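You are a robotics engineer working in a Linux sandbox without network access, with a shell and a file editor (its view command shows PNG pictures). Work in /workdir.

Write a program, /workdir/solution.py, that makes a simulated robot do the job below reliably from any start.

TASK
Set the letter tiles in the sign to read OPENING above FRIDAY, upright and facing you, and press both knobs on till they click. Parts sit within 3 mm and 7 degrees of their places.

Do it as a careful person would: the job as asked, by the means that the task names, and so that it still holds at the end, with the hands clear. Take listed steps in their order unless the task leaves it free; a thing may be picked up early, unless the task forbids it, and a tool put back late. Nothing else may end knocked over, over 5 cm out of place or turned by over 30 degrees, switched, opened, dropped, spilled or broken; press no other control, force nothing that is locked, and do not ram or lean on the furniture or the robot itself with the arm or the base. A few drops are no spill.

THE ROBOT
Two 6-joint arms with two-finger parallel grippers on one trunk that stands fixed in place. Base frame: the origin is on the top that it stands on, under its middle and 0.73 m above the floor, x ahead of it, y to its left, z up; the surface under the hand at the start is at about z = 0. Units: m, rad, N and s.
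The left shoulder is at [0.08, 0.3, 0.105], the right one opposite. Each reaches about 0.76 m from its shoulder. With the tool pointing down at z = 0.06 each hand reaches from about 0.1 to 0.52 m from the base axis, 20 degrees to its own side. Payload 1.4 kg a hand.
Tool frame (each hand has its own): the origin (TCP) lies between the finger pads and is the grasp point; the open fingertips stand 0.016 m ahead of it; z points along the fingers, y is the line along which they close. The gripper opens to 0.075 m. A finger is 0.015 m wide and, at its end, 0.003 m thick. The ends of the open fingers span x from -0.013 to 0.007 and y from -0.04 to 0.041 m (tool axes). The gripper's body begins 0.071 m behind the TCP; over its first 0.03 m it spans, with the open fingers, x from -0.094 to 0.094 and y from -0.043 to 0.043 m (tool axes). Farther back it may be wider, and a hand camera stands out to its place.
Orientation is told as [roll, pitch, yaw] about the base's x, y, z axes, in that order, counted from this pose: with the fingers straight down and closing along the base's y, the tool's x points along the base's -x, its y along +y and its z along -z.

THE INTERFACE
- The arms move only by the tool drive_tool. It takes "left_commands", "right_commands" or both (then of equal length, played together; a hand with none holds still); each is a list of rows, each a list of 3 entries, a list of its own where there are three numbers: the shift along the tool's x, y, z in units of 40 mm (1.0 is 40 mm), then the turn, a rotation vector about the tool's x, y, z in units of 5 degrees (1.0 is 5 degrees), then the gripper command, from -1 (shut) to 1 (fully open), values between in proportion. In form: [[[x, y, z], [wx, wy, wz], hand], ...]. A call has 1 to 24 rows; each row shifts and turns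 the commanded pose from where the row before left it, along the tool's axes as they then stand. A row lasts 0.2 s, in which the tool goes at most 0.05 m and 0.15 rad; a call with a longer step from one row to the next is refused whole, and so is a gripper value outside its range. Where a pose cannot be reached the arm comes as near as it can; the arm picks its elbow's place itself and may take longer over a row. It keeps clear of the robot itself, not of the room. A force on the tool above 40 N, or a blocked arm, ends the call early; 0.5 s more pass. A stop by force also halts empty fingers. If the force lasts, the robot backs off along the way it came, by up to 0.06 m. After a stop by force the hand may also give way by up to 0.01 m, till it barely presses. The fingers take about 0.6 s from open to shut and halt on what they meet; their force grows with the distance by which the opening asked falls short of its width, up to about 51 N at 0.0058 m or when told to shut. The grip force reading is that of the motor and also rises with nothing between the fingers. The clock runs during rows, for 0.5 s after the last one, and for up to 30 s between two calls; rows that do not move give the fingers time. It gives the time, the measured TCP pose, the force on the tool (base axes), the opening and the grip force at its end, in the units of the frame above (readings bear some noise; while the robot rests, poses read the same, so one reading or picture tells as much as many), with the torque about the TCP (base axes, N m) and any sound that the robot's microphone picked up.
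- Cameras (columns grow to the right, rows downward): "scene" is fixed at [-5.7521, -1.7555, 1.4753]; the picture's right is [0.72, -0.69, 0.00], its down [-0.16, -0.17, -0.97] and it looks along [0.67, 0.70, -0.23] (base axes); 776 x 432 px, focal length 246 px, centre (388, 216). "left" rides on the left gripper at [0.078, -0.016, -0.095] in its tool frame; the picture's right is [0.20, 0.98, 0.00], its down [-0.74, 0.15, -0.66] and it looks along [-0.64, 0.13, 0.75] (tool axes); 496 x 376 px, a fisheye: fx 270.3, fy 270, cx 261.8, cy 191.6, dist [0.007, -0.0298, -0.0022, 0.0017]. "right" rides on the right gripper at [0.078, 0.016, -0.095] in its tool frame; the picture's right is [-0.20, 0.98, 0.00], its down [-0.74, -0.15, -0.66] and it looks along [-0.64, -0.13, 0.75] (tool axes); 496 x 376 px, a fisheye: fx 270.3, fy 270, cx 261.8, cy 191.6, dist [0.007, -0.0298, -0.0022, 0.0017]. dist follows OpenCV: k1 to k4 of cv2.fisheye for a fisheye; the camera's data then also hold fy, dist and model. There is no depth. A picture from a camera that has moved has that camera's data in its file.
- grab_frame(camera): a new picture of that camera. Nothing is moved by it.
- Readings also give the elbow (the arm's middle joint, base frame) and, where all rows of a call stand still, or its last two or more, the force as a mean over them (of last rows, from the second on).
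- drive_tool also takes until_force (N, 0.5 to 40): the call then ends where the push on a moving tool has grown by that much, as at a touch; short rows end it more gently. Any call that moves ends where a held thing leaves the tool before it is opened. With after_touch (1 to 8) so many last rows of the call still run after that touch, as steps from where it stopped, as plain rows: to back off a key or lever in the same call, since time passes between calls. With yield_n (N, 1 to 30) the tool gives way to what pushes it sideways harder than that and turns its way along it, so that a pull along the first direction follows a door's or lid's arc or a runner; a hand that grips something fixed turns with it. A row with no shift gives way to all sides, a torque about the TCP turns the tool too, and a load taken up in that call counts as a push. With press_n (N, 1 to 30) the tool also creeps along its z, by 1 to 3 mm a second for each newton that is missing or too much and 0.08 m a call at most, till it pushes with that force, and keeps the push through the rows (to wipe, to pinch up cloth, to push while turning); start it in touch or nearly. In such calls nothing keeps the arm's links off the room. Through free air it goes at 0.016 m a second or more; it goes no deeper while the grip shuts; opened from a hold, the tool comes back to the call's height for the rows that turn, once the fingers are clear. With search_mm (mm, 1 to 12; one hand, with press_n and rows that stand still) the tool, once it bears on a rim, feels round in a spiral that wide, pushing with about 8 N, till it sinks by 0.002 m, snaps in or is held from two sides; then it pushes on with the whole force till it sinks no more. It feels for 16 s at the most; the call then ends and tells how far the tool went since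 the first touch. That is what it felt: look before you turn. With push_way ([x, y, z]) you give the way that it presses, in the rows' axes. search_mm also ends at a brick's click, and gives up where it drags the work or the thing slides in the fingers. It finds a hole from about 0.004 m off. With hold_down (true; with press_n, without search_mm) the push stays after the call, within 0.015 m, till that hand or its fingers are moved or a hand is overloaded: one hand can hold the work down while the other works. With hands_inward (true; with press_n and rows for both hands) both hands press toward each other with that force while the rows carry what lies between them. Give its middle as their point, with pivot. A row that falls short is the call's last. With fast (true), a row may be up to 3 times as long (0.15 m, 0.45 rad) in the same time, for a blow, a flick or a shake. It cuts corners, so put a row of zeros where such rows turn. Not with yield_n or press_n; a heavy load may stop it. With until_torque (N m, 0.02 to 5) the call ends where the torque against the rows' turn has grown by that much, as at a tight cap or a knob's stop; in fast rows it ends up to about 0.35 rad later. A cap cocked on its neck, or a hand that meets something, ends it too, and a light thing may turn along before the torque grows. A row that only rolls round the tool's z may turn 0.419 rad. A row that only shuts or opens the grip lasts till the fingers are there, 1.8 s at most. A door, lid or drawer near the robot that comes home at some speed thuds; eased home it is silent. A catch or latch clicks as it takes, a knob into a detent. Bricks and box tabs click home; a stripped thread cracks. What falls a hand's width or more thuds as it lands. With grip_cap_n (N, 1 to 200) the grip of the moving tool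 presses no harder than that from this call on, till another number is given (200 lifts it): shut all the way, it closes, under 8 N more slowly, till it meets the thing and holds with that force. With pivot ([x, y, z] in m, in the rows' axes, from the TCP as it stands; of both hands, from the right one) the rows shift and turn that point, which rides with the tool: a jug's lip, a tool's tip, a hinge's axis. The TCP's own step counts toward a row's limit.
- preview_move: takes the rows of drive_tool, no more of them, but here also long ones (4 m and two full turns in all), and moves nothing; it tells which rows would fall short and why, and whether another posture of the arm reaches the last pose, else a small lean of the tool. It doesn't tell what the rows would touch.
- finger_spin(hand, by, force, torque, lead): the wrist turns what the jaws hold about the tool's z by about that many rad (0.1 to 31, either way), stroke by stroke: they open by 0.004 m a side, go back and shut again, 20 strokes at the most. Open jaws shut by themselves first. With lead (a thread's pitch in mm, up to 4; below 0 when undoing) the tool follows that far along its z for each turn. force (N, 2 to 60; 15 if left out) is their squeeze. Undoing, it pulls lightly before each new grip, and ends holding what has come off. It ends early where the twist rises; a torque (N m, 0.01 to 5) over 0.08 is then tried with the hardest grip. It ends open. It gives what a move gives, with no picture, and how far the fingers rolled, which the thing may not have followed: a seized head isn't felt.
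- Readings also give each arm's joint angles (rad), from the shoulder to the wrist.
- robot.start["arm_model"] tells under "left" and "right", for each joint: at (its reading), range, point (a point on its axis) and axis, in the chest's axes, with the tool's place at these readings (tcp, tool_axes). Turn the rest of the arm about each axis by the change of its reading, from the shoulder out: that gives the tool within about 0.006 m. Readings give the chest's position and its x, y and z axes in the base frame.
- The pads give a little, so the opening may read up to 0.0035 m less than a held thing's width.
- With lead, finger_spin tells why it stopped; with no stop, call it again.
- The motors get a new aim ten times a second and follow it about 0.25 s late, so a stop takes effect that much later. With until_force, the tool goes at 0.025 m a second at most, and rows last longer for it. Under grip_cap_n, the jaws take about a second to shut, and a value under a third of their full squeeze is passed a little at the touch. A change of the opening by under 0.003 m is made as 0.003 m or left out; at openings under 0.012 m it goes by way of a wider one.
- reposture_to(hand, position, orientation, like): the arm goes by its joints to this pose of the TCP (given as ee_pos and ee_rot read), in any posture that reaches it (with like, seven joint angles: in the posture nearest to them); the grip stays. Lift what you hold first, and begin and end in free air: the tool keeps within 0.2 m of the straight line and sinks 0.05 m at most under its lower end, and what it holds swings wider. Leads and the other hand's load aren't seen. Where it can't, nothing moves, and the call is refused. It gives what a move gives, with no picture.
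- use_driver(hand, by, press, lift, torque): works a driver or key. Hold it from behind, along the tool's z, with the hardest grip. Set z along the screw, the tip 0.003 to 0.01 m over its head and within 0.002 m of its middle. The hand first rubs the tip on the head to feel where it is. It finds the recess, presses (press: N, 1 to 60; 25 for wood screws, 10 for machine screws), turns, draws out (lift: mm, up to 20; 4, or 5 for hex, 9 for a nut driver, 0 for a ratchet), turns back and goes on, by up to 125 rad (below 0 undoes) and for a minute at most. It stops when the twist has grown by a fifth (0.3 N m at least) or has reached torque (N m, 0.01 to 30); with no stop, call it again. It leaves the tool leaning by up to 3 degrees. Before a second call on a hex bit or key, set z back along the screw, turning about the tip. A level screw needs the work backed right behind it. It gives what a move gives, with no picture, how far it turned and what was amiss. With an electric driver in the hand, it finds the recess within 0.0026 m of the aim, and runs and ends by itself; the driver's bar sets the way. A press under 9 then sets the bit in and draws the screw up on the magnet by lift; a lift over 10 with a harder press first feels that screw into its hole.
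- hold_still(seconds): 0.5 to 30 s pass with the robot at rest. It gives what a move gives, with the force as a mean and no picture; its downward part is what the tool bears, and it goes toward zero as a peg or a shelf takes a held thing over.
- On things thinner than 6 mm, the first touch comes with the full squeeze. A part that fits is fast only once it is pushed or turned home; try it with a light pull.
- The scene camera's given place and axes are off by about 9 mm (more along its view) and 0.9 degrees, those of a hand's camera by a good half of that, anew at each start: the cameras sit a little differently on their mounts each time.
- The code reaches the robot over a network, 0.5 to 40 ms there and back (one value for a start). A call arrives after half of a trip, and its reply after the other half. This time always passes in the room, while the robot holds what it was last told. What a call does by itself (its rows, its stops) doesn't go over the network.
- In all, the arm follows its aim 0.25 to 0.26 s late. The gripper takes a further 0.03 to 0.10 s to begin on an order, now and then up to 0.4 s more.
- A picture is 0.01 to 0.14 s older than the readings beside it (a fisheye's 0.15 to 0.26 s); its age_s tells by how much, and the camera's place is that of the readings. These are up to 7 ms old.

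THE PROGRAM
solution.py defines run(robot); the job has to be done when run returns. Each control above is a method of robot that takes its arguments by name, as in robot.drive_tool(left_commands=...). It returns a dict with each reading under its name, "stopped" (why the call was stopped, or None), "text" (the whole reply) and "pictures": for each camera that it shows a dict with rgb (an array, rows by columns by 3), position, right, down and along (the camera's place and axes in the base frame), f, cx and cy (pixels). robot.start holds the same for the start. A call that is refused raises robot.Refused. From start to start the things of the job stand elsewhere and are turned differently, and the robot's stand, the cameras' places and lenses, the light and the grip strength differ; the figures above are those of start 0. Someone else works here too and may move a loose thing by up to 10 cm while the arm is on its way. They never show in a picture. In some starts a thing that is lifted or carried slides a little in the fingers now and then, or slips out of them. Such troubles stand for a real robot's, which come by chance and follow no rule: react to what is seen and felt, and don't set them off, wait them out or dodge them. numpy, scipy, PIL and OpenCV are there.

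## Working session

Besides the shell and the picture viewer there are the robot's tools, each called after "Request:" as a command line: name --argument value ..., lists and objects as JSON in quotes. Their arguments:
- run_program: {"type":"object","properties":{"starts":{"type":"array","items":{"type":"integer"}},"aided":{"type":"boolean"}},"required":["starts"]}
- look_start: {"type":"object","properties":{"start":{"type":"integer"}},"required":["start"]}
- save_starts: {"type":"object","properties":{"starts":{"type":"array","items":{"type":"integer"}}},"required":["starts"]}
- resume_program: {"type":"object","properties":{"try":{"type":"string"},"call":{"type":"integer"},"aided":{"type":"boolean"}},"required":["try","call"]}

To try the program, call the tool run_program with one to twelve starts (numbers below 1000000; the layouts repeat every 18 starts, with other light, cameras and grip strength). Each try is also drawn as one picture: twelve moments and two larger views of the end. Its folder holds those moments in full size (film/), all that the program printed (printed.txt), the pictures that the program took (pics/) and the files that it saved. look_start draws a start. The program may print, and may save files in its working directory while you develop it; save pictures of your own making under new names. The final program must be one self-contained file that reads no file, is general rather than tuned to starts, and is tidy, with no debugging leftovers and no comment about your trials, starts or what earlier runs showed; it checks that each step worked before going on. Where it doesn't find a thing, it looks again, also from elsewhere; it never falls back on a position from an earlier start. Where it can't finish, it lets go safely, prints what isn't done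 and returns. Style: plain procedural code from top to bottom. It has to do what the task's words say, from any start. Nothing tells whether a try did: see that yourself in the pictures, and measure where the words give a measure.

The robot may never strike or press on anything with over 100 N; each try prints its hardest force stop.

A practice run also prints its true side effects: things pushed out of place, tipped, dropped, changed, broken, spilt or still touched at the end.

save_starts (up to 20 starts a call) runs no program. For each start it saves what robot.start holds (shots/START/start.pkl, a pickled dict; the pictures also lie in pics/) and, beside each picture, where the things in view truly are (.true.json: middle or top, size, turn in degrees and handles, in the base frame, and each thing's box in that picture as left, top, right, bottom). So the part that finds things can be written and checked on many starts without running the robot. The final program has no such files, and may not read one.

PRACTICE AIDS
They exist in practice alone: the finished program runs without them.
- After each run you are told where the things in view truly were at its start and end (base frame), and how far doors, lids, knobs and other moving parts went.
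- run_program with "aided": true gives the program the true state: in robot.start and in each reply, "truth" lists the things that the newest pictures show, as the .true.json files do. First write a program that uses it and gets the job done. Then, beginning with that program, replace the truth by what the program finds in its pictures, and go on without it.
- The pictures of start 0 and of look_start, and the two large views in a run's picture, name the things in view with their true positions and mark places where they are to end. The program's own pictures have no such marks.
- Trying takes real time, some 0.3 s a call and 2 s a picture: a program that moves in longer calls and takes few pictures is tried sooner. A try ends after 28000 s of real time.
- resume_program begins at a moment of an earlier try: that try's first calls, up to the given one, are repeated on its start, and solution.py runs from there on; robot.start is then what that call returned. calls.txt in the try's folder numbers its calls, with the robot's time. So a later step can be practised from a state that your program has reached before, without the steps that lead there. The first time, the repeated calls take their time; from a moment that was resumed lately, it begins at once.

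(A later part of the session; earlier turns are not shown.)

```bash
cd /workdir; cat src/p4_filter.py src/p5_find.py src/p6_room.py
```

```text
# ---------------------------------------------------------------- where arms and fixtures truly are

# For each arm: offsets of the joints, their sag and their play, the foot's pose, the hand's pose on the wrist,
# and a rest that changes from posture to posture.
OFFSET, SAG, PLAY, FOOT, FLANGE, REST = (slice(6 * k, 6 * k + 6) for k in range(6))
ARM_SPREAD = np.r_[[1.2 * DEG] + [2 * DEG] * 5, np.array([0, 1, 1, 3, 3, 0]) * DEG, [0.15 * DEG] * 6,
                   [0.6 * DEG] * 3, [8 * MM] * 3, [1 * DEG] * 3, [2 * MM] * 3, [0.4 * DEG] * 3, [1.8 * MM] * 3]
USUAL_PLAY = np.array([0.3, 0, 0, 0.1, 0.2, 0.2]) * DEG
FRICTION = np.array([0.5, 1.05, 1.05, 0.85, 0.7, 0.75]) * DEG
ARM_AT = {"left": 0, "right": 36}
FIXTURE_AT = {name: slice(72 + 3 * k, 75 + 3 * k) for k, name in enumerate(FIXTURES)}


def reset_filter():
    W.state = np.zeros(72 + 3 * len(FIXTURES))
    W.cov = np.diag(np.r_[ARM_SPREAD, ARM_SPREAD, np.zeros(3 * len(FIXTURES))] ** 2)
    W.posture = {hand: np.zeros(6) for hand in SIDE}


def arm_state(hand, state=None):
    return (W.state if state is None else state)[ARM_AT[hand]:ARM_AT[hand] + 36]


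def joint_error(hand, q, lag, errors):
    """True less read joint angles; lag is the command's lead over the reading."""
    joints, tool = chain(hand, q)
    arms = carry(tool, (-0.04, 0, -0.09)) - np.array(joints)
    outward = rz(-SIDE[hand] * q[0])
    levers = np.r_[0, arms[:3] @ outward[:, 0], arms[3] @ outward[:, 1] * SIDE[hand], 0]
    return errors[OFFSET] + errors[SAG] * levers * 4 - (USUAL_PLAY + errors[PLAY]) * np.clip(lag / FRICTION, -1, 1)


def true_pose(hand, q, lag=np.zeros(6), state=None):
    errors = arm_state(hand, state)
    tool = forward(hand, q + joint_error(hand, q, lag, errors))
    return exp6(errors[FOOT]) @ tool @ exp6(errors[FLANGE] + errors[REST])


def joints_for(hand, T):
    """The readings at which the tool truly has pose T; None where it is out of reach."""
    errors = arm_state(hand)
    q = inverse(hand, inv(exp6(errors[FOOT])) @ T @ inv(exp6(errors[FLANGE] + errors[REST])))
    return None if q is None else q - joint_error(hand, q - errors[OFFSET], np.zeros(6), errors)


def fixture_pose(name, state=None):
    x, y, yaw = (W.state if state is None else state)[FIXTURE_AT[name]]
    return frame(rz(yaw), (x, y, 0))


def camera_pose(pic, state=None):
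    return true_pose(pic.hand, pic.q, pic.lag, state) @ W.mount[pic.hand]


def age_rest(pic):
    """The unexplained rest of an arm's error is forgotten as the arm moves."""
    keep = 0.8 * math.exp(-norm(pic.q - W.posture[pic.hand]) / (25 * DEG))
    W.posture[pic.hand] = pic.q
    rest = ARM_AT[pic.hand] + np.arange(36)[REST]
    W.state[rest] *= keep
    W.cov[rest] *= keep
    W.cov[:, rest] *= keep
    W.cov[rest, rest] += (1 - keep ** 2) * ARM_SPREAD[REST] ** 2


def place_fixture(name, place, doubt):
    """Start afresh with a fixture's x, y and yaw."""
    at = FIXTURE_AT[name]
    W.state[at], W.cov[at], W.cov[:, at] = place, 0, 0
    W.cov[at, at] = np.diag([doubt, doubt, doubt / 0.2]) ** 2
    W.found.add(name)


def sensitivity(pic, pose_of):
    """A thing's expected pose in the camera, and how that changes with the filter's state."""
    M = inv(camera_pose(pic)) @ pose_of(W.state)
    J = np.zeros((6, len(W.state)))
    for k in np.r_[ARM_AT[pic.hand]:ARM_AT[pic.hand] + 36, 72:len(W.state)]:
        state = W.state.copy()
        state[k] += 1e-5
        J[:, k] = log6(inv(camera_pose(pic, state) @ M) @ pose_of(state)) / 1e-5
    return M, J


def reach_for(solids, M, cov):
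    """How many pixels a thing's edges may be off."""
    ends = np.concatenate([part.points for part in solids])
    pixels = project(carry(M, ends))
    ends, pixels = ends[in_view(pixels, -60)], pixels[in_view(pixels, -60)]
    if not len(ends):
        return 0
    values, vectors = np.linalg.eigh(cov)
    moves = [norm(project(carry(M @ exp6(v), ends)) - pixels) for v in (vectors * np.sqrt(values.clip(0, None))).T]
    return 2 + 1.3 * np.median(norm(np.transpose(moves)))


def scenery(pic, without=()):
    """All known things as (solids, pose in the camera), but for those named."""
    view = inv(camera_pose(pic))
    things = [(pic.gripper, inv(W.mount[pic.hand]))]
    things += [(FIXTURES[name], view @ fixture_pose(name)) for name in sorted(W.found) if name not in without]
    for part in W.parts:
        if not any(part is other for other in without) and part.where in ("seated", "loose", pic.hand):
            things.append((part.shape, inv(W.mount[pic.hand]) @ part.pose if part.where == pic.hand else view @ pose_of(part)))
    return things


def pose_of(part):
    """Where a seated or loose part is."""
    return seat_pose(part.seat) @ part.pose if part.where == "seated" else part.pose


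def seat_pose(seat):
    return fixture_pose(seat.fixture) @ shift(*seat.place)


def sight_fixture(pic, name, solids=None, least=0.45):
    """Fit a fixture to the picture and let the filter learn from it. Gives the fit; None where it isn't seen."""
    solids = solids or FIXTURES[name]
    M, J = sensitivity(pic, lambda state: fixture_pose(name, state))
    cov = J @ W.cov @ J.T
    reach = reach_for(solids, M, cov)
    if not reach:
        return None
    seen = fit(pic, solids, M, cov + spread(0.15, 0.5), scenery(pic, [name]), reach)
    if seen.count < 40:
        return None
    seen.agrees = seen.good > least and seen.strain < 40
    if seen.agrees:
        gain = W.cov @ J.T
        W.state = W.state + gain @ seen.pull
        W.cov = W.cov - gain @ np.linalg.solve(np.eye(6) + seen.info @ (cov + spread(0.15, 0.5)), seen.info) @ gain.T
        W.cov = (W.cov + W.cov.T) / 2
    return seen


# ---------------------------------------------------------------- finding things

CELL = 10 * MM
GRID_X, GRID_Y = np.arange(-0.05, 0.85, CELL), np.arange(-0.95, 0.95, CELL)
LEVELS = np.array([0, 12, 30, 50, 70, 95, 130, 170, 210, 250]) * MM
GRID = np.stack(np.meshgrid(LEVELS, GRID_X, GRID_Y, indexing="ij"), -1)[..., [1, 2, 0]]
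PIXELS = np.stack(np.meshgrid(np.arange(0.0, SIZE[0]), np.arange(0.0, SIZE[1])), -1)
RAYS = rays_of(PIXELS)
ALIKE = np.eye(8, dtype=np.float32)
ALIKE[[BASE, BASE, CREAM, BROWN], [INK, BROWN, INK, INK]] = 0.6


def calibrate_mount(hand, pics):
    """Where the camera truly sits on the gripper, from the outline of the fingers."""
    side = SIDE[hand]
    axes = np.array([[-side * 0.2025, 0.739, -0.643], [-0.9792, -side * 0.153, side * 0.133], [0, 0.656, 0.754]])
    given = frame(rot(rotvec(axes)), (0.078, -side * 0.016, -0.095))
    lever = np.stack([log6(given @ exp6(1e-5 * axis) @ inv(given)) / 1e-5 for axis in np.eye(6)], 1)
    M, cov = inv(given), lever @ spread(0.5, np.array([4, 4, 10])) @ lever.T
    for wide in (True, False):
        group = [pic for pic in pics if pic.hand == hand and (pic.opening > 0.05) == wide]
        group = sorted(group, key=lambda pic: -pic.chance[70:250, 80:400, TABLE].mean())[:3]
        mean = Record(chance=np.mean([pic.chance for pic in group], 0), root=np.mean([pic.root for pic in group], 0))
        fingers = finger_shapes(np.mean([pic.opening for pic in group]))
        trials = [fit(mean, fingers, M, cov, reach=16 if wide else 5, start=lever[:, 5] * along)
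                  for along in ((0, -0.015, 0.015) if wide else (0,))]
        best = max(trials, key=lambda seen: seen.good)
        M, cov = best.M, np.linalg.inv(np.linalg.inv(cov) + best.info)
    W.mount[hand] = inv(M)
    return best.good


def mask_of(things, grow):
    """The pixels that these things cover, grown by some pixels."""
    covered = cast(RAYS[1::3, 1::3].reshape(-1, 3), things)[2].reshape(RAYS[1::3, 1::3].shape[:2]) >= 0
    covered = cv2.resize(covered.astype(np.uint8), SIZE, interpolation=cv2.INTER_NEAREST)
    return cv2.dilate(covered, cv2.getStructuringElement(cv2.MORPH_ELLIPSE, (2 * grow + 1,) * 2)) > 0


def vote_volume(pics):
    """For each material and each cell over the table: how well the pictures agree that it is there."""
    total, views = np.zeros(GRID.shape[:3] + (8,), np.float32), np.zeros(GRID.shape[:3], np.float32)
    for pic in pics:
        points = carry(inv(camera_pose(pic)), GRID).reshape(-1, len(GRID_Y), 3)
        pixels = project(points)
        free = np.float32(~mask_of(scenery(pic)[:1], 5) & in_view(PIXELS))
        weight = (sample(free, pixels) * in_view(pixels) * np.minimum(1, (0.4 / norm(points)) ** 3)).reshape(views.shape)
        total += sample(cv2.blur(pic.chance, (5, 5)), pixels).reshape(total.shape) * weight[..., None]
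        views += weight
    share = total @ ALIKE.T / (views[..., None] + 1e-6)
    return np.moveaxis((share - 0.4) * (views / (views + 0.1))[..., None], -1, 0)


def likely_places(volume, solids, count):
    """The x, y and yaw at which a thing best explains the volume."""
    ends = np.concatenate([part.points for part in solids])
    eye = np.array([-0.25, 0, 0.35])
    shadow = eye[:2] + (ends[:, :2] - eye[:2]) * (eye[2] / (eye[2] - np.minimum(ends[:, 2:], 0.15)))
    low, high = shadow.min(0) - 0.04, shadow.max(0) + (0, 0.04)
    rays = unit(np.array([(x, y, 0) for x in np.linspace(low[0], high[0], 24) for y in np.linspace(low[1], high[1], 28)]) - eye)
    depth, material, index = cast(rays, [(solids, shift(*-eye))])
    points = eye + rays * np.minimum(depth, -eye[2] / rays[:, 2])[:, None]
    around = (points[:, 0] < 0) & (np.abs(points[:, 1]) < ends[:, 1].max() + 0.04)
    points, material = points[(index == 0) | around], material[(index == 0) | around]
    weights = 1 / np.sqrt(np.bincount(material)[material])
    levels = np.abs(points[:, 2:] - LEVELS).argmin(1)
    padded, yaws = np.pad(volume, ((0, 0), (0, 0), (45, 45), (45, 45))), np.arange(-50, 51, 5) * DEG
    score = np.zeros((len(yaws), len(GRID_X), len(GRID_Y)), np.float32)
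    for k, yaw in enumerate(yaws):
        cells = np.round(points @ rz(yaw).T / CELL).astype(int) + 45
        for (i, j, _), level, kind, weight in zip(cells, levels, material, weights / weights.sum()):
            score[k] += weight * padded[kind, level, i:i + len(GRID_X), j:j + len(GRID_Y)]
    peaks = np.argwhere((score == maximum_filter(score, (7, 7, 7))) & (score > 0.02))
    peaks = sorted(peaks, key=lambda at: -score[tuple(at)])[:count]
    return [np.array([GRID_X[i], GRID_Y[j], yaws[k]]) for k, i, j in peaks]


def with_tiles(name):
    """A fixture's shape; a holder's with all its slots filled."""
    slots = sum(HOLDER_ROWS.get(name, []), [])
    return FIXTURES[name] + [solid(part.points / MM + slot, part.material) for slot in slots for part in TILE]


def showing(pics, name):
    """The pictures that show a fixture, the fullest view first."""
    def fullness(pic):
        points = carry(inv(camera_pose(pic)) @ fixture_pose(name), np.concatenate([part.points for part in FIXTURES[name][:2]]))
        return in_view(project(points)).mean() ** 2 / norm(points).mean()
    return sorted((pic for pic in pics if fullness(pic) > 0.3), key=fullness, reverse=True)


def find_fixture(name, pics, volume):
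    """Try the likeliest places of a fixture on the pictures, and keep the one that fits them best."""
    solids = with_tiles(name)
    before, best = (W.state.copy(), W.cov.copy()), (0, None, None)
    for place in likely_places(volume, solids, 4):
        W.state, W.cov = before[0].copy(), before[1].copy()
        if any(norm(place[:2] - fixture_pose(other)[:2, 3]) < 0.1 for other in W.found - {name}):
            continue
        place_fixture(name, place, 0.015)
        fits = []
        for pic in showing(pics, name)[:4]:
            age_rest(pic)
            fits.append(sight_fixture(pic, name, solids, 0.3))
        merit = sum(seen.good * seen.agrees for seen in fits if seen) / max(2, len(fits))
        best = max(best, (merit, W.state, W.cov), key=lambda trial: trial[0])
        if merit > 0.7:
            break
    W.merit[name] = best[0]
    if best[0] > 0.25:
        W.state, W.cov = best[1:]
    else:
        W.state, W.cov = before
        W.found.discard(name)


# ---------------------------------------------------------------- keeping clear

def finger_balls():
    """One finger as balls (x, y, z, radius), its inner face at y = 0."""
    depths = [16, -4.5, -36.3, -57]
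    balls = []
    for z in (14.5, 11, 7, 3, -2, -7, -13, -20, -28, -38, -50):
        far, near, inner, outer = (np.interp(-z, np.negative(depths), v) for v in
                                   ([-5.5, -24.3, -55.2, -70], [5.9, 4.1, 5.3, 9], [0, 0.6, 3.2, 1], [2.6, 6.9, 18.3, 31]))
        r = (outer - inner) / 2
        balls += [(x, inner + r, z, r) for x in np.linspace(far + r, near - r, 2 + int((near - far) / max(8, 2 * r)))]
    return np.array(balls) * MM


FINGER_BALLS = finger_balls()
BODY_BALLS = np.array([(x, y, -83, 18) for x in (-78, -55, -32, -10) for y in (-31, -10, 10, 31)]
                      + [(-44, 0, z, 33) for z in (-115, -140)] + [(84, 0, -102, 9), (50, 0, -118, 12)]) * MM
TILE_BALLS = np.array([(0, y, z, 4.5) for y in (-18.5, -9, 0, 9, 18.5) for z in (3.5, 12, 22, 33, 44, 54, 62.5)]) * MM
KNOB_BALLS = np.array([(0, 0, 0, 12), (0, 0, -16, 10)]) * MM


def block(T, xs, ys, zs):
    """An obstacle: a box given in millimetres in frame T, as its pose and half sizes."""
    spans = np.array([xs, ys, zs]) * MM
    return T @ shift(*spans.mean(1)), np.ptp(spans, axis=1) / 2


def fixture_blocks(name):
    T = fixture_pose(name)
    if name == "drawing":
        return [block(T @ shift(-0.096, 0, 0) @ frame(ry(34.8 * DEG)), (0, 60), (-212, 212), (0, 323))]
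    blocks = [block(T, *np.transpose([part.points.min(0), part.points.max(0)]) / MM) for part in FIXTURES[name][:2]]
    if name == "sign":
        blocks += [block(T, (x - 8.5, x + 8.5), (y - 8.5, y + 8.5), (12, z + 12)) for x, y, z in POSTS]
    for row in SIGN_ROWS if name == "sign" else HOLDER_ROWS.get(name, []):
        x, _, z = row[0]
        wall = SIGN_WALL if name == "sign" else HOLDER_WALL
        blocks.append(block(T, (x - 9.5, x + 9.5), (row[-1][1] - 27, row[0][1] + 27), (z, z + wall)))
    return blocks


def part_block(part, pose):
    return block(pose, *((-4.5, 4.5), (-22, 22), (0, 66)) if part.shape is TILE else ((-11, 11), (-11, 11), (-24, 12)))


def obstacles(hand, without=(), more=()):
    """All that a hand must not touch: table, fixtures, parts, the robot's own stand and its other arm."""
    blocks = [block(np.eye(4), (-2000, 2000), (-2000, 2000), (-100, 0)),
              block(np.eye(4), (-140, -20), (-60, 60), (0, 700)),
              block(shift(*foot(hand)), (-45, 45), (-45, 45), (0, 160))]
    joints, tool = chain(OTHER[hand], W.q[OTHER[hand]])
    for a, b in zip((foot(OTHER[hand]),) + joints, joints):
        z = unit(b - a)
        x = unit(np.cross((0.01, 1, 0), z))
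        blocks.append(block(frame(np.transpose([x, np.cross(z, x), z]), a), (-55, 55), (-55, 55), (-50, norm(b - a) / MM + 50)))
    blocks.append(block(tool, (-105, 110), (-80, 80), (-170, 25)))
    for name in sorted(W.found):
        blocks += fixture_blocks(name)
    blocks += [part_block(part, pose_of(part)) for part in W.parts
               if part.where in ("seated", "loose") and not any(part is other for other in without)]
    poses, halves = (np.array(v) for v in zip(*blocks, *more))
    return Record(middles=poses[:, :3, 3], axes=poses[:, :3, :3], halves=halves)


def hand_balls(hand, opening):
    fingers = [FINGER_BALLS * (1, k, 1, 1) + (0, k * opening / 2, 0, 0) for k in (-1, 1)]
    return np.concatenate(fingers + [BODY_BALLS, [(0.084, -SIDE[hand] * 0.016, -0.102, 0.021)]])


def part_balls(part, pose):
    balls = TILE_BALLS if part.shape is TILE else KNOB_BALLS
    return np.c_[carry(pose, balls[:, :3]), balls[:, 3]]


def gap(room, T, balls):
    """The least distance from some balls, given in frame T, to the obstacles."""
    points = carry(T, balls[:, :3])
    middle = points.mean(0)
    off = np.abs(np.einsum("mk,mkj->mj", middle - room.middles, room.axes)) - room.halves
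    near = norm(off.clip(0, None)) < (norm(points - middle) + balls[:, 3]).max() + 0.04
    if not near.any():
        return 0.04
    off = np.abs((points[None] - room.middles[near, None]) @ room.axes[near]) - room.halves[near, None]
    return min(0.04, (norm(off.clip(0, None)) + off.max(-1).clip(None, 0) - balls[:, 3]).min())


def arm_gap(room, hand, q, balls):
    """The least distance from the arm and all it carries to the obstacles and to its own upper arm."""
    (shoulder, elbow, bend, wrist), tool = chain(hand, q)
    links = np.array([(*point, 0.048) for point in (wrist, bend, (bend + elbow) / 2, elbow)])
    points, way = carry(tool, balls[:, :3]) - shoulder, unit(elbow - shoulder)
    own = (norm(points - np.outer((points @ way).clip(0, UPPER), way)) - balls[:, 3]).min() - 0.045
    return min(own, gap(room, np.eye(4), links), gap(room, true_pose(hand, q), balls))


def column(hand, T, pivot, axis, heights, slack=3 * DEG):
    """Tool poses straight above T, each leaning about the axis through the pivot as little as the arm's reach asks.

    The list ends where the reach does.
    """
    toward = np.cross(axis, UP) @ (foot(hand) - pivot)
    poses, lean = [], 0.0
    for height in heights:
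        while lean < 42 * DEG:
            pose = shift(*(pivot + height * UP)) @ frame(rot(axis * math.copysign(lean, toward))) @ shift(*-pivot) @ T
            if spare(joints_for(hand, pose)) > slack:
                poses.append(pose)
                break
            lean += 2 * DEG
        else:
            break
    return poses
```

```bash
cd /workdir; cat src/p7_move.py src/p7s_survey.py
```

```text
# ---------------------------------------------------------------- moving

SHUT = 0.0
RAISED = np.array([-10, 90, 82, 90]) * DEG  # joints 2 to 5 of an arm that travels


def take_reply(reply):
    W.reply = reply
    for hand in SIDE:
        W.q[hand] = np.delete(reply[hand + "_joint angles"], 2)
        W.opening[hand] = reply[hand + "_opening"]


def lag_of(hand):
    return W.command[hand] - W.q[hand]


def joints_now(hand):
    """The joint angles beyond their play."""
    return W.q[hand] - (USUAL_PLAY + arm_state(hand)[PLAY]) * np.clip(lag_of(hand) / FRICTION, -1, 1)


def tool_now(hand):
    return true_pose(hand, W.q[hand], lag_of(hand))


def held(hand):
    return next((part for part in W.parts if part.where == hand), None)


def play(commands, **options):
    """Send lists of joint commands, one for each moving hand. Gives why it stopped early, or None."""
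    length = max(len(rows) for rows in commands.values())
    for first in range(0, length, 24):
        arguments = {}
        for hand, targets in commands.items():
            rows = []
            for k in range(first, min(first + 24, length)):
                q = targets[min(k, len(targets) - 1)]
                step = log6(inv(forward(hand, W.command[hand])) @ forward(hand, q))
                rows.append([(step[3:] / 0.04).tolist(), (step[:3] / (5 * DEG)).tolist(), W.grip[hand] / 0.0375 - 1])
                W.command[hand] = q
            arguments[hand + "_commands"] = rows
        take_reply(W.robot.drive_tool(**arguments, **options))
        reason = W.reply["stopped"] or next((key for key in W.reply if "out of reach" in key), None)
        if reason:
            for hand in commands:
                W.command[hand] = W.q[hand].copy()
                W.adrift.add(hand)
            return reason
    return None


def steps_between(hand, a, b, move, turn):
    middle = forward(hand, (a + b) / 2)
    halves = [log6(inv(middle) @ forward(hand, q)) for q in (a, b)]
    return max(1, math.ceil(max(sum(norm(v[3:]) for v in halves) / move, sum(norm(v[:3]) for v in halves) / turn,
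                                np.abs(b - a).max() / turn / 1.5)))


def commands_through(hand, goals, pace):
    """Commands that lead each joint by its friction, so that the arm itself passes through the goals."""
    q = joints_now(hand)
    lead, command, commands = W.command[hand] - q, W.command[hand], []
    for k, goal in enumerate(goals):
        goal_is_last = k == len(goals) - 1
        moving = np.abs(goal - q) > 0.07 * DEG
        friction = np.where(goal > q, W.friction[hand][0], -W.friction[hand][1])
        lead = np.where(moving, friction + np.sign(goal - q) * (USUAL_PLAY + arm_state(hand)[PLAY]), lead)
        goal = np.where(moving, goal, q)
        count = steps_between(hand, q, goal, pace, pace * 3.3)
        shares = np.arange(1, count + 1) / count
        if count > 3:
            shares = np.r_[0.4 / count, shares]
        if goal_is_last:
            shares = np.r_[shares[:-1], 1 - np.array([0.7] if count == 1 else [0.45, 0.12]) / count, 1]
        for share in shares:
            target = np.clip(q + (goal - q) * share + lead, LOWEST + 0.002, HIGHEST - 0.002)
            parts = steps_between(hand, command, target, 0.046, 0.135)
            commands += [command + (target - command) * (j + 1) / parts for j in range(parts)]
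            command = target
        q = goal
    return commands


def move(hand, goals, pace=0.014, rest=1):
    """Take the arm through joint goals at so many metres a row, and let it come to rest."""
    before = W.q[hand]
    commands = commands_through(hand, goals, pace)
    reason = play({hand: commands + commands[-1:] * rest})
    part = held(hand)
    if part and W.opening[hand] < 3 * MM:
        lose(part)
        raise Trouble(f"{part.name} slipped out of the {hand} hand")
    if reason:
        raise Trouble(f"the {hand} arm was stopped: {reason}")
    return W.q[hand] - before


def nudge(hand, load, goal, slack, learn=True):
    """Bring a frame that rides with the tool to its goal by as few joints as will do, since each lands a little off."""
    def error(q):
        return log6(inv(goal) @ true_pose(hand, q, lag) @ load) / slack

    lag, best = lag_of(hand), (math.inf, None)
    now = error(W.q[hand])
    J = np.transpose([(error(W.q[hand] + 1e-4 * axis) - now) / 1e-4 for axis in np.eye(6)])
    for used in itertools.product((0, 1), repeat=6):
        step = np.linalg.lstsq(J * used, -now, rcond=1e-6)[0]
        scatter = norm(J.T) * used * np.where(step * lag > 0, 0.1, 0.17) * DEG
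        beyond = max(0, min(spare(W.q[hand]), 1.2 * DEG) - spare(W.q[hand] + step)) / (0.1 * DEG)
        best = min(best, (norm(now + J @ step) ** 2 + norm(scatter) ** 2 + beyond ** 2, step), key=lambda trial: trial[0])
    moved = move(hand, [joints_now(hand) + best[1]], 0.008, 1)
    note("   nudge", best[1] / DEG, moved / DEG, lag_of(hand) / DEG)
    # After a free move the command's lead over the reading is the joint's friction.
    for joint in np.flatnonzero(learn * (np.abs(best[1]) > 0.1 * DEG) * (best[1] * lag_of(hand) > 0)):
        usual = W.friction[hand][int(best[1][joint] < 0)]
        usual[joint] += 0.3 * (np.clip(abs(lag_of(hand)[joint]), 0.4 * FRICTION[joint], 1.7 * FRICTION[joint]) - usual[joint])


def joints_or_trouble(hand, T):
    q = joints_for(hand, T)
    if spare(q) < -1.5 * DEG:
        raise Trouble(f"the {hand} arm does not reach")
    return q


def follow(hand, poses, pace=0.018, rest=1):
    return move(hand, [joints_or_trouble(hand, T) for T in poses], pace, rest)


def set_grip(hand, opening, rows=3, **options):
    W.grip[hand] = opening
    play({hand: [W.command[hand]] * rows}, **options)


def load_balls(hand):
    """The hand and what it carries, as balls."""
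    part = held(hand)
    balls = hand_balls(hand, max(W.grip[hand], W.opening[hand]))
    return np.concatenate([balls, part_balls(part, part.pose)]) if part else balls


def raised(q):
    return np.r_[q[0], RAISED, q[5]]


def route(hand, goal):
    """Joint goals that lead there clear of everything, with more room the farther they are from both ends."""
    room, balls, start = obstacles(hand), load_balls(hand), joints_now(hand)
    ends = [(forward(hand, q)[:3, 3], arm_gap(room, hand, q, balls)) for q in (start, goal)]

    def margin(goals, floor):
        worst = 1.0
        for a, b in zip([start] + goals, goals):
            count = steps_between(hand, a, b, 0.012, 0.1)
            for q in np.linspace(a, b, count + 1)[1:]:
                need = min([0.02] + [clear + 0.12 * norm(forward(hand, q)[:3, 3] - at) for at, clear in ends])
                worst = min(worst, arm_gap(room, hand, q, balls) - need + 0.002)
                if worst <= floor:
                    return worst
        return worst

    ways = [[goal], [raised((start + goal) / 2), goal], [raised(start), goal], [raised(goal), goal],
            [raised(start), raised(goal), goal]]
    random, best = np.random.default_rng(1), (-1.0, None)
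    for attempt in range(160):
        if attempt < len(ways):
            goals = ways[attempt]
        else:
            vias = [q + (raised(q) - q) * random.uniform(0.2, 1) + random.normal(size=6) * 9 * DEG for q in (start, goal)]
            goals = [vias[0], raised(vias[0]), raised(vias[1]), vias[1], goal] if attempt % 2 else vias + [goal]
            if min(spare(q) for q in goals[:-1]) < 2 * DEG:
                continue
        best = max(best, (margin(goals, best[0]), goals), key=lambda trial: trial[0])
        if best[0] >= 0:
            break
    if best[0] < -0.008:
        raise Trouble(f"no clear way for the {hand} arm")
    return best[1]


def resync(hand):
    """After an early stop, make sure that the arm's command is the one that is kept here."""
    if hand in W.adrift:
        T = forward(hand, W.q[hand])
        R = T[:3, :3] @ DOWN
        angles = [math.atan2(R[2, 1], R[2, 2]), -math.asin(R[2, 0]), math.atan2(R[1, 0], R[0, 0])]
        try:
            reply = W.robot.reposture_to(hand=hand, position=T[:3, 3].tolist(), orientation=angles,
                                         like=np.insert(W.q[hand], 2, 0).tolist())
        except W.robot.Refused:
            return
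        W.command[hand] = W.q[hand].copy()
        W.adrift.discard(hand)
        take_reply(reply)


def travel(hand, goal):
    """Go to these joint angles through free air."""
    resync(hand)
    move(hand, route(hand, goal), 0.03 if held(hand) else 0.04, 1)


def withdraw(hand):
    """Rise straight out of whatever the hand is among."""
    resync(hand)
    T = tool_now(hand)
    if T[2, 3] < 0.18:
        across = unit(np.cross(UP, T[:3, 3] - foot(hand)))
        poses = column(hand, T, T[:3, 3], across, [0.015, 0.03, 0.045, 0.06], 0)
        if poses:
            follow(hand, poses)


def park(hand):
    """Take a hand out of the other's way."""
    home = np.r_[-15 * DEG, RAISED, 0]
    if W.q[hand][0] > 0 or np.abs(W.q[hand] - raised(W.q[hand])).max() > 25 * DEG:
        travel(hand, home)


# ---------------------------------------------------------------- looking

def snap(hand):
    image = W.robot.grab_frame(camera=hand)["pictures"][hand]["rgb"]
    return Record(hand=hand, image=np.ascontiguousarray(image[::-1, ::-1, :3]), q=W.q[hand], lag=lag_of(hand),
                  opening=W.opening[hand], gripper=hand_shape(W.opening[hand]))


def look(hand):
    """Take a picture, and learn from the sign and the holders in it where the hand is."""
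    pic = snap(hand)
    develop(pic)
    age_rest(pic)
    if held(hand):
        sight_held(pic, held(hand))
    names = sorted(W.found & {"sign", "left", "right"}, key=lambda name: norm(fixture_pose(name)[:3, 3] - tool_now(hand)[:3, 3]))
    pic.fits = {name: sight_fixture(pic, name) for name in names if norm(fixture_pose(name)[:3, 3] - tool_now(hand)[:3, 3]) < 0.45}
    pic.camera = camera_pose(pic)
    return pic


def sees(pic, name):
    return bool(pic.fits.get(name)) and pic.fits[name].agrees


def about(point, cov):
    """The covariance of a pose that turns about this point and not about its origin."""
    lever = np.eye(6)
    lever[3:, :3] = np.cross(point, np.eye(3)).T
    return lever @ cov @ lever.T


def sight_held(pic, part):
    """Measure how a part sits in the fingers; it may have slid since it was gripped."""
    M, others = inv(W.mount[pic.hand]) @ part.gripped, scenery(pic, [part])
    grip = carry(inv(part.gripped), (0, 0, 0.011))
    across = np.abs(part.gripped[1, :3])
    shape = TILE + TILE_SHADE if part.shape is TILE and across[0] > 0.9 else part.shape
    turn, move = (0.4 + 0.4 * across, 0.3 + 0.6 * (1 - across)) if part.shape is TILE else (np.full(3, 2.0), 0.5)
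    seen = fit(pic, shape, M, about(grip, spread(turn, move)), others, 3)
    wide = fit(pic, shape, M, about(grip, spread(turn + 6 * across, move + 4 * (1 - across))), others, 12)
    slide = log6(inv(seen.M) @ wide.M)
    pic.held = seen
    pic.note = (seen.support, wide.support, slide[:3] / DEG, slide[3:] / MM)
    if norm(slide[3:]) > 2 * MM and wide.support > seen.support + 0.04:
        seen = wide
        part.gripped = W.mount[pic.hand] @ seen.M
    part.pose = W.mount[pic.hand] @ seen.M


def sight_seated(pic, part, loose=0.0):
    """Measure how a tile stands in its slot."""
    seat = inv(pic.camera) @ seat_pose(part.seat)
    cov = spread(np.array([0.5 + loose, 5, 1.5]), np.array([1, 1.2, 0.6 + loose]))
    leans = [-8 * DEG, 8 * DEG] if part.seat.fixture != "sign" else []
    facing = frame(rz(math.pi * (part.pose[0, 0] < 0)))
    trials = [fit(pic, TILE, seat @ facing, cov, scenery(pic, [part]), 5, np.array([0, lean, 0, 0, 0, 0])) for lean in [0] + leans]
    seen = max(trials, key=lambda trial: trial.good)
    if seen.good > 0.4:
        part.pose = inv(seat) @ seen.M
    return seen


def view_quality(hand, tool, points, normal, things):
    """How well the camera would show each of some points from this tool pose: 0 where hidden, 1 where well."""
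    camera = tool @ W.mount[hand]
    at = carry(inv(camera), points)
    depth = cast(unit(at), [(things[0], inv(W.mount[hand]))] + [(solids, inv(camera) @ T) for solids, T in things[1:]])[0]
    facing = (unit(camera[:3, 3] - points) @ normal).clip(0, None)
    return in_view(project(at), 12) * (depth > norm(at) - 0.008) * np.minimum(1, facing * 0.33 / norm(at))


def world_things(opening, without=()):
    things = [hand_shape(opening)] + [(FIXTURES[name], fixture_pose(name)) for name in sorted(W.found)]
    return things + [(part.shape, pose_of(part)) for part in W.parts
                     if part.where in ("seated", "loose") and not any(part is other for other in without)]


def best_view(points, normal, known, hands=SIDE, without=()):
    """The hand and joint angles that add most to what is known of these points, and what would be known then."""
    best, things = (0.0, None, None, known), world_things(0.075, without)
    target = np.average(points, 0, 1.01 - known)
    for hand in hands:
        room, balls = obstacles(hand), hand_balls(hand, 0.075)
        radial = math.atan2(*(target - foot(hand))[1::-1])
        for heading in radial + np.arange(-90, 91, 22.5) * DEG:
            for slant, off, distance in [(s * DEG, o * DEG, d) for s in (15, 35, 55) for o in (20, 38) for d in (0.2, 0.26, 0.34)]:
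                eye = target - distance * (rz(heading) @ (math.sin(slant), 0, -math.cos(slant)))
                T = tool_pose(eye, heading, slant - off) @ shift(*-W.mount[hand][:3, 3])
                q = joints_for(hand, T)
                if spare(q) > 4 * DEG and arm_gap(room, hand, q, balls) > 0.025:
                    quality = np.maximum(known, view_quality(hand, T, points, normal, things))
                    best = max(best, (np.sum(quality - known), hand, q, quality), key=lambda trial: trial[0])
    return best[1:]


def look_from(hand, q):
    park(OTHER[hand])
    W.grip[hand] = 0.075
    travel(hand, q)
    return look(hand)


# ---------------------------------------------------------------- the survey

def arc(first, last):
    return [(13.5 * math.cos(a * DEG), 36 + 15 * math.sin(a * DEG)) for a in range(first, last + 1, 15)]


# The letters as strokes, in millimetres from the middle of a tile's bottom.
STROKES = {
    "A": [[(-13, 21), (0, 51), (13, 21)], [(-8, 30), (8, 30)]],
    "D": [[(-11, 21.5), (-11, 50.5), (1, 50.5), (9, 46), (12, 36), (9, 26), (1, 21.5), (-11, 21.5)]],
    "E": [[(10, 50.5), (-10, 50.5), (-10, 21.5), (11, 21.5)], [(-10, 36), (9, 36)]],
    "F": [[(10, 50.5), (-9, 50.5), (-9, 21)], [(-9, 35), (9, 35)]],
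    "G": [arc(45, 315) + [(12, 26), (12, 34), (4, 34)]],
    "I": [[(0, 21), (0, 51)]],
    "N": [[(-11, 21), (-11, 51), (11, 21), (11, 51)]],
    "O": [arc(0, 360)],
    "P": [[(-10, 21), (-10, 50.5), (4, 50.5), (10, 47), (11, 42), (10, 37), (4, 33.5), (-10, 33.5)]],
    "R": [[(-11, 21), (-11, 50.5), (4, 50.5), (10, 47), (10, 39), (4, 35), (-11, 35)], [(3, 35), (12, 21)]],
    "S": [[(10, 45), (6, 50), (-4, 51), (-9, 47), (-9, 41), (-3, 37.5), (5, 35), (11, 31), (10, 24), (3, 21), (-6, 22), (-11, 27)]],
    "Y": [[(-12, 51), (0, 35), (12, 51)], [(0, 35), (0, 21)]],
}
LETTERS = sorted(STROKES)
FACE_POINTS = np.array([(-4.5, y, z) for y in (-16, 16) for z in (20, 52)]) * MM


def glyph(letter):
    canvas = np.zeros((42 * 8, 38 * 8), np.uint8)
    lines = [np.int32([((x + 19) * 8, (57 - z) * 8) for x, z in stroke]) for stroke in STROKES[letter]]
    cv2.polylines(canvas, lines, False, 255, 50)
    return cv2.GaussianBlur(cv2.resize(canvas, (38, 42), interpolation=cv2.INTER_AREA).astype(np.float32), (0, 0), 1)


GLYPHS = [glyph(letter) for letter in LETTERS]


def read_face(pic, M):
    """How much the face of a tile at pose M in the camera looks like each letter."""
    y, z = np.meshgrid(np.arange(21.5, -22, -1), np.arange(60.5, 11, -1))
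    face = sample(pic.colour[..., 2].copy(), project(carry(M, np.stack([np.full(y.shape, -4.5), y, z], -1) * MM)))
    ink = cv2.dilate(cv2.GaussianBlur(face, (0, 0), 1), np.ones((1, 15))) - face
    return np.array([cv2.matchTemplate(ink, shape, cv2.TM_CCOEFF_NORMED).max() for shape in GLYPHS])


def read_tiles(hand):
    """Look at the tiles of a holder from the front, till each has been seen well."""
    tiles = [part for part in W.parts if part.where == "seated" and part.seat.fixture == hand]
    normal = -fixture_pose(hand)[:3, 0]
    known = np.zeros(len(tiles))
    for _ in range(4):
        points = np.concatenate([carry(seat_pose(tile.seat), FACE_POINTS) for tile in tiles])
        viewer, q, _ = best_view(points, normal, np.repeat(np.where(known > 0.6, 1, known), 4))
        if viewer is None or known.min() > 0.6:
            break
        pic = look_from(viewer, q)
        quality = view_quality(viewer, tool_now(viewer), points, normal, world_things(0.075)).reshape(-1, 4).min(1)
        for k, tile in enumerate(tiles):
            if quality[k] > 0.15:
                sight_seated(pic, tile)
                scores = read_face(pic, inv(pic.camera) @ pose_of(tile))
                tile.votes = tile.votes + scores * quality[k] ** 2
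                tile.views += quality[k] ** 2
                known[k] = max(known[k], quality[k] * (scores.max() > 0.65))


def give_letters():
    """Decide which tile shows which letter; one that the words don't need stays where it is."""
    tiles = [part for part in W.parts if part.shape is TILE]
    needed = "".join(WORDS)
    scores = np.array([tile.votes / (tile.views + 1e-6) for tile in tiles])
    merit = (2 * scores - scores.max(1, keepdims=True))[:, [LETTERS.index(letter) for letter in needed]]
    for i, j in zip(*linear_sum_assignment(-merit)):
        if scores[i, LETTERS.index(needed[j])] > 0.4:
            tiles[i].letter, tiles[i].name = needed[j], "tile " + needed[j]


def sweep(radius, height, pitch, swings, opening):
    """Swing both arms over the table side by side, and take a picture with each at every stop."""
    pics = []
    for swing in np.array(swings) * DEG:
        commands = {}
        for hand in SIDE:
            W.grip[hand] = opening
            q = inverse(hand, tool_pose(foot(hand) + rz(swing) @ (radius, 0, height), swing, pitch * DEG))
            commands[hand] = commands_through(hand, [q], 0.04)
            commands[hand] += commands[hand][-1:]
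        play(commands)
        pics += [snap(hand) for hand in SIDE]
    return pics


def rise_from_start():
    """The hands begin just above the tiles: go straight up before anything else."""
    commands = {}
    for hand in SIDE:
        T = forward(hand, W.q[hand])
        across = unit(np.cross(UP, T[:3, 3] - foot(hand)))
        poses = column(hand, T, T[:3, 3], across, [0.015, 0.03, 0.045, 0.06], 2 * DEG)
        goals = [joints_for(hand, pose) for pose in poses] or [W.q[hand]]
        commands[hand] = commands_through(hand, goals + [raised(goals[-1])], 0.02)
    play(commands)
    for hand in SIDE:
        resync(hand)


def survey():
    """Find the sign, the holders and what stands behind them, and learn each arm's errors on the way."""
    pics = []
    for near, far in (((0.17, 0.185, 9), (0.26, 0.215, 16)), ((0.2, 0.24, 20), (0.3, 0.2, 16))):
        pics += sweep(*near, (70, 42, 14, -14, -42, -70), 0.015) + sweep(*far, (-66, -33, 0, 33, 66), 0.075)
        W.palette = {hand: make_palette([pic.image for pic in pics if pic.hand == hand]) for hand in SIDE}
        for pic in pics:
            develop(pic)
        for hand in SIDE:
            calibrate_mount(hand, pics)
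        W.found = set()
        reset_filter()
        find_fixture("sign", pics, vote_volume(pics))
        if "sign" in W.found:
            for pic in showing(pics, "sign"):
                age_rest(pic)
                sight_fixture(pic, "sign")
            for hand in SIDE:
                find_fixture(hand, pics, vote_volume([pic for pic in pics if pic.hand == hand]))
        if W.found >= {"sign", "left", "right"}:
            break
    else:
        raise Trouble("the sign or a holder was not found")
    for pic in pics:
        age_rest(pic)
        for name in ("sign", "left", "right"):
            sight_fixture(pic, name, with_tiles(name))
        pic.camera = camera_pose(pic)
    volume = vote_volume(pics)
    for name in ("drawing", "carton"):
        find_fixture(name, pics, volume)
    return pics
```

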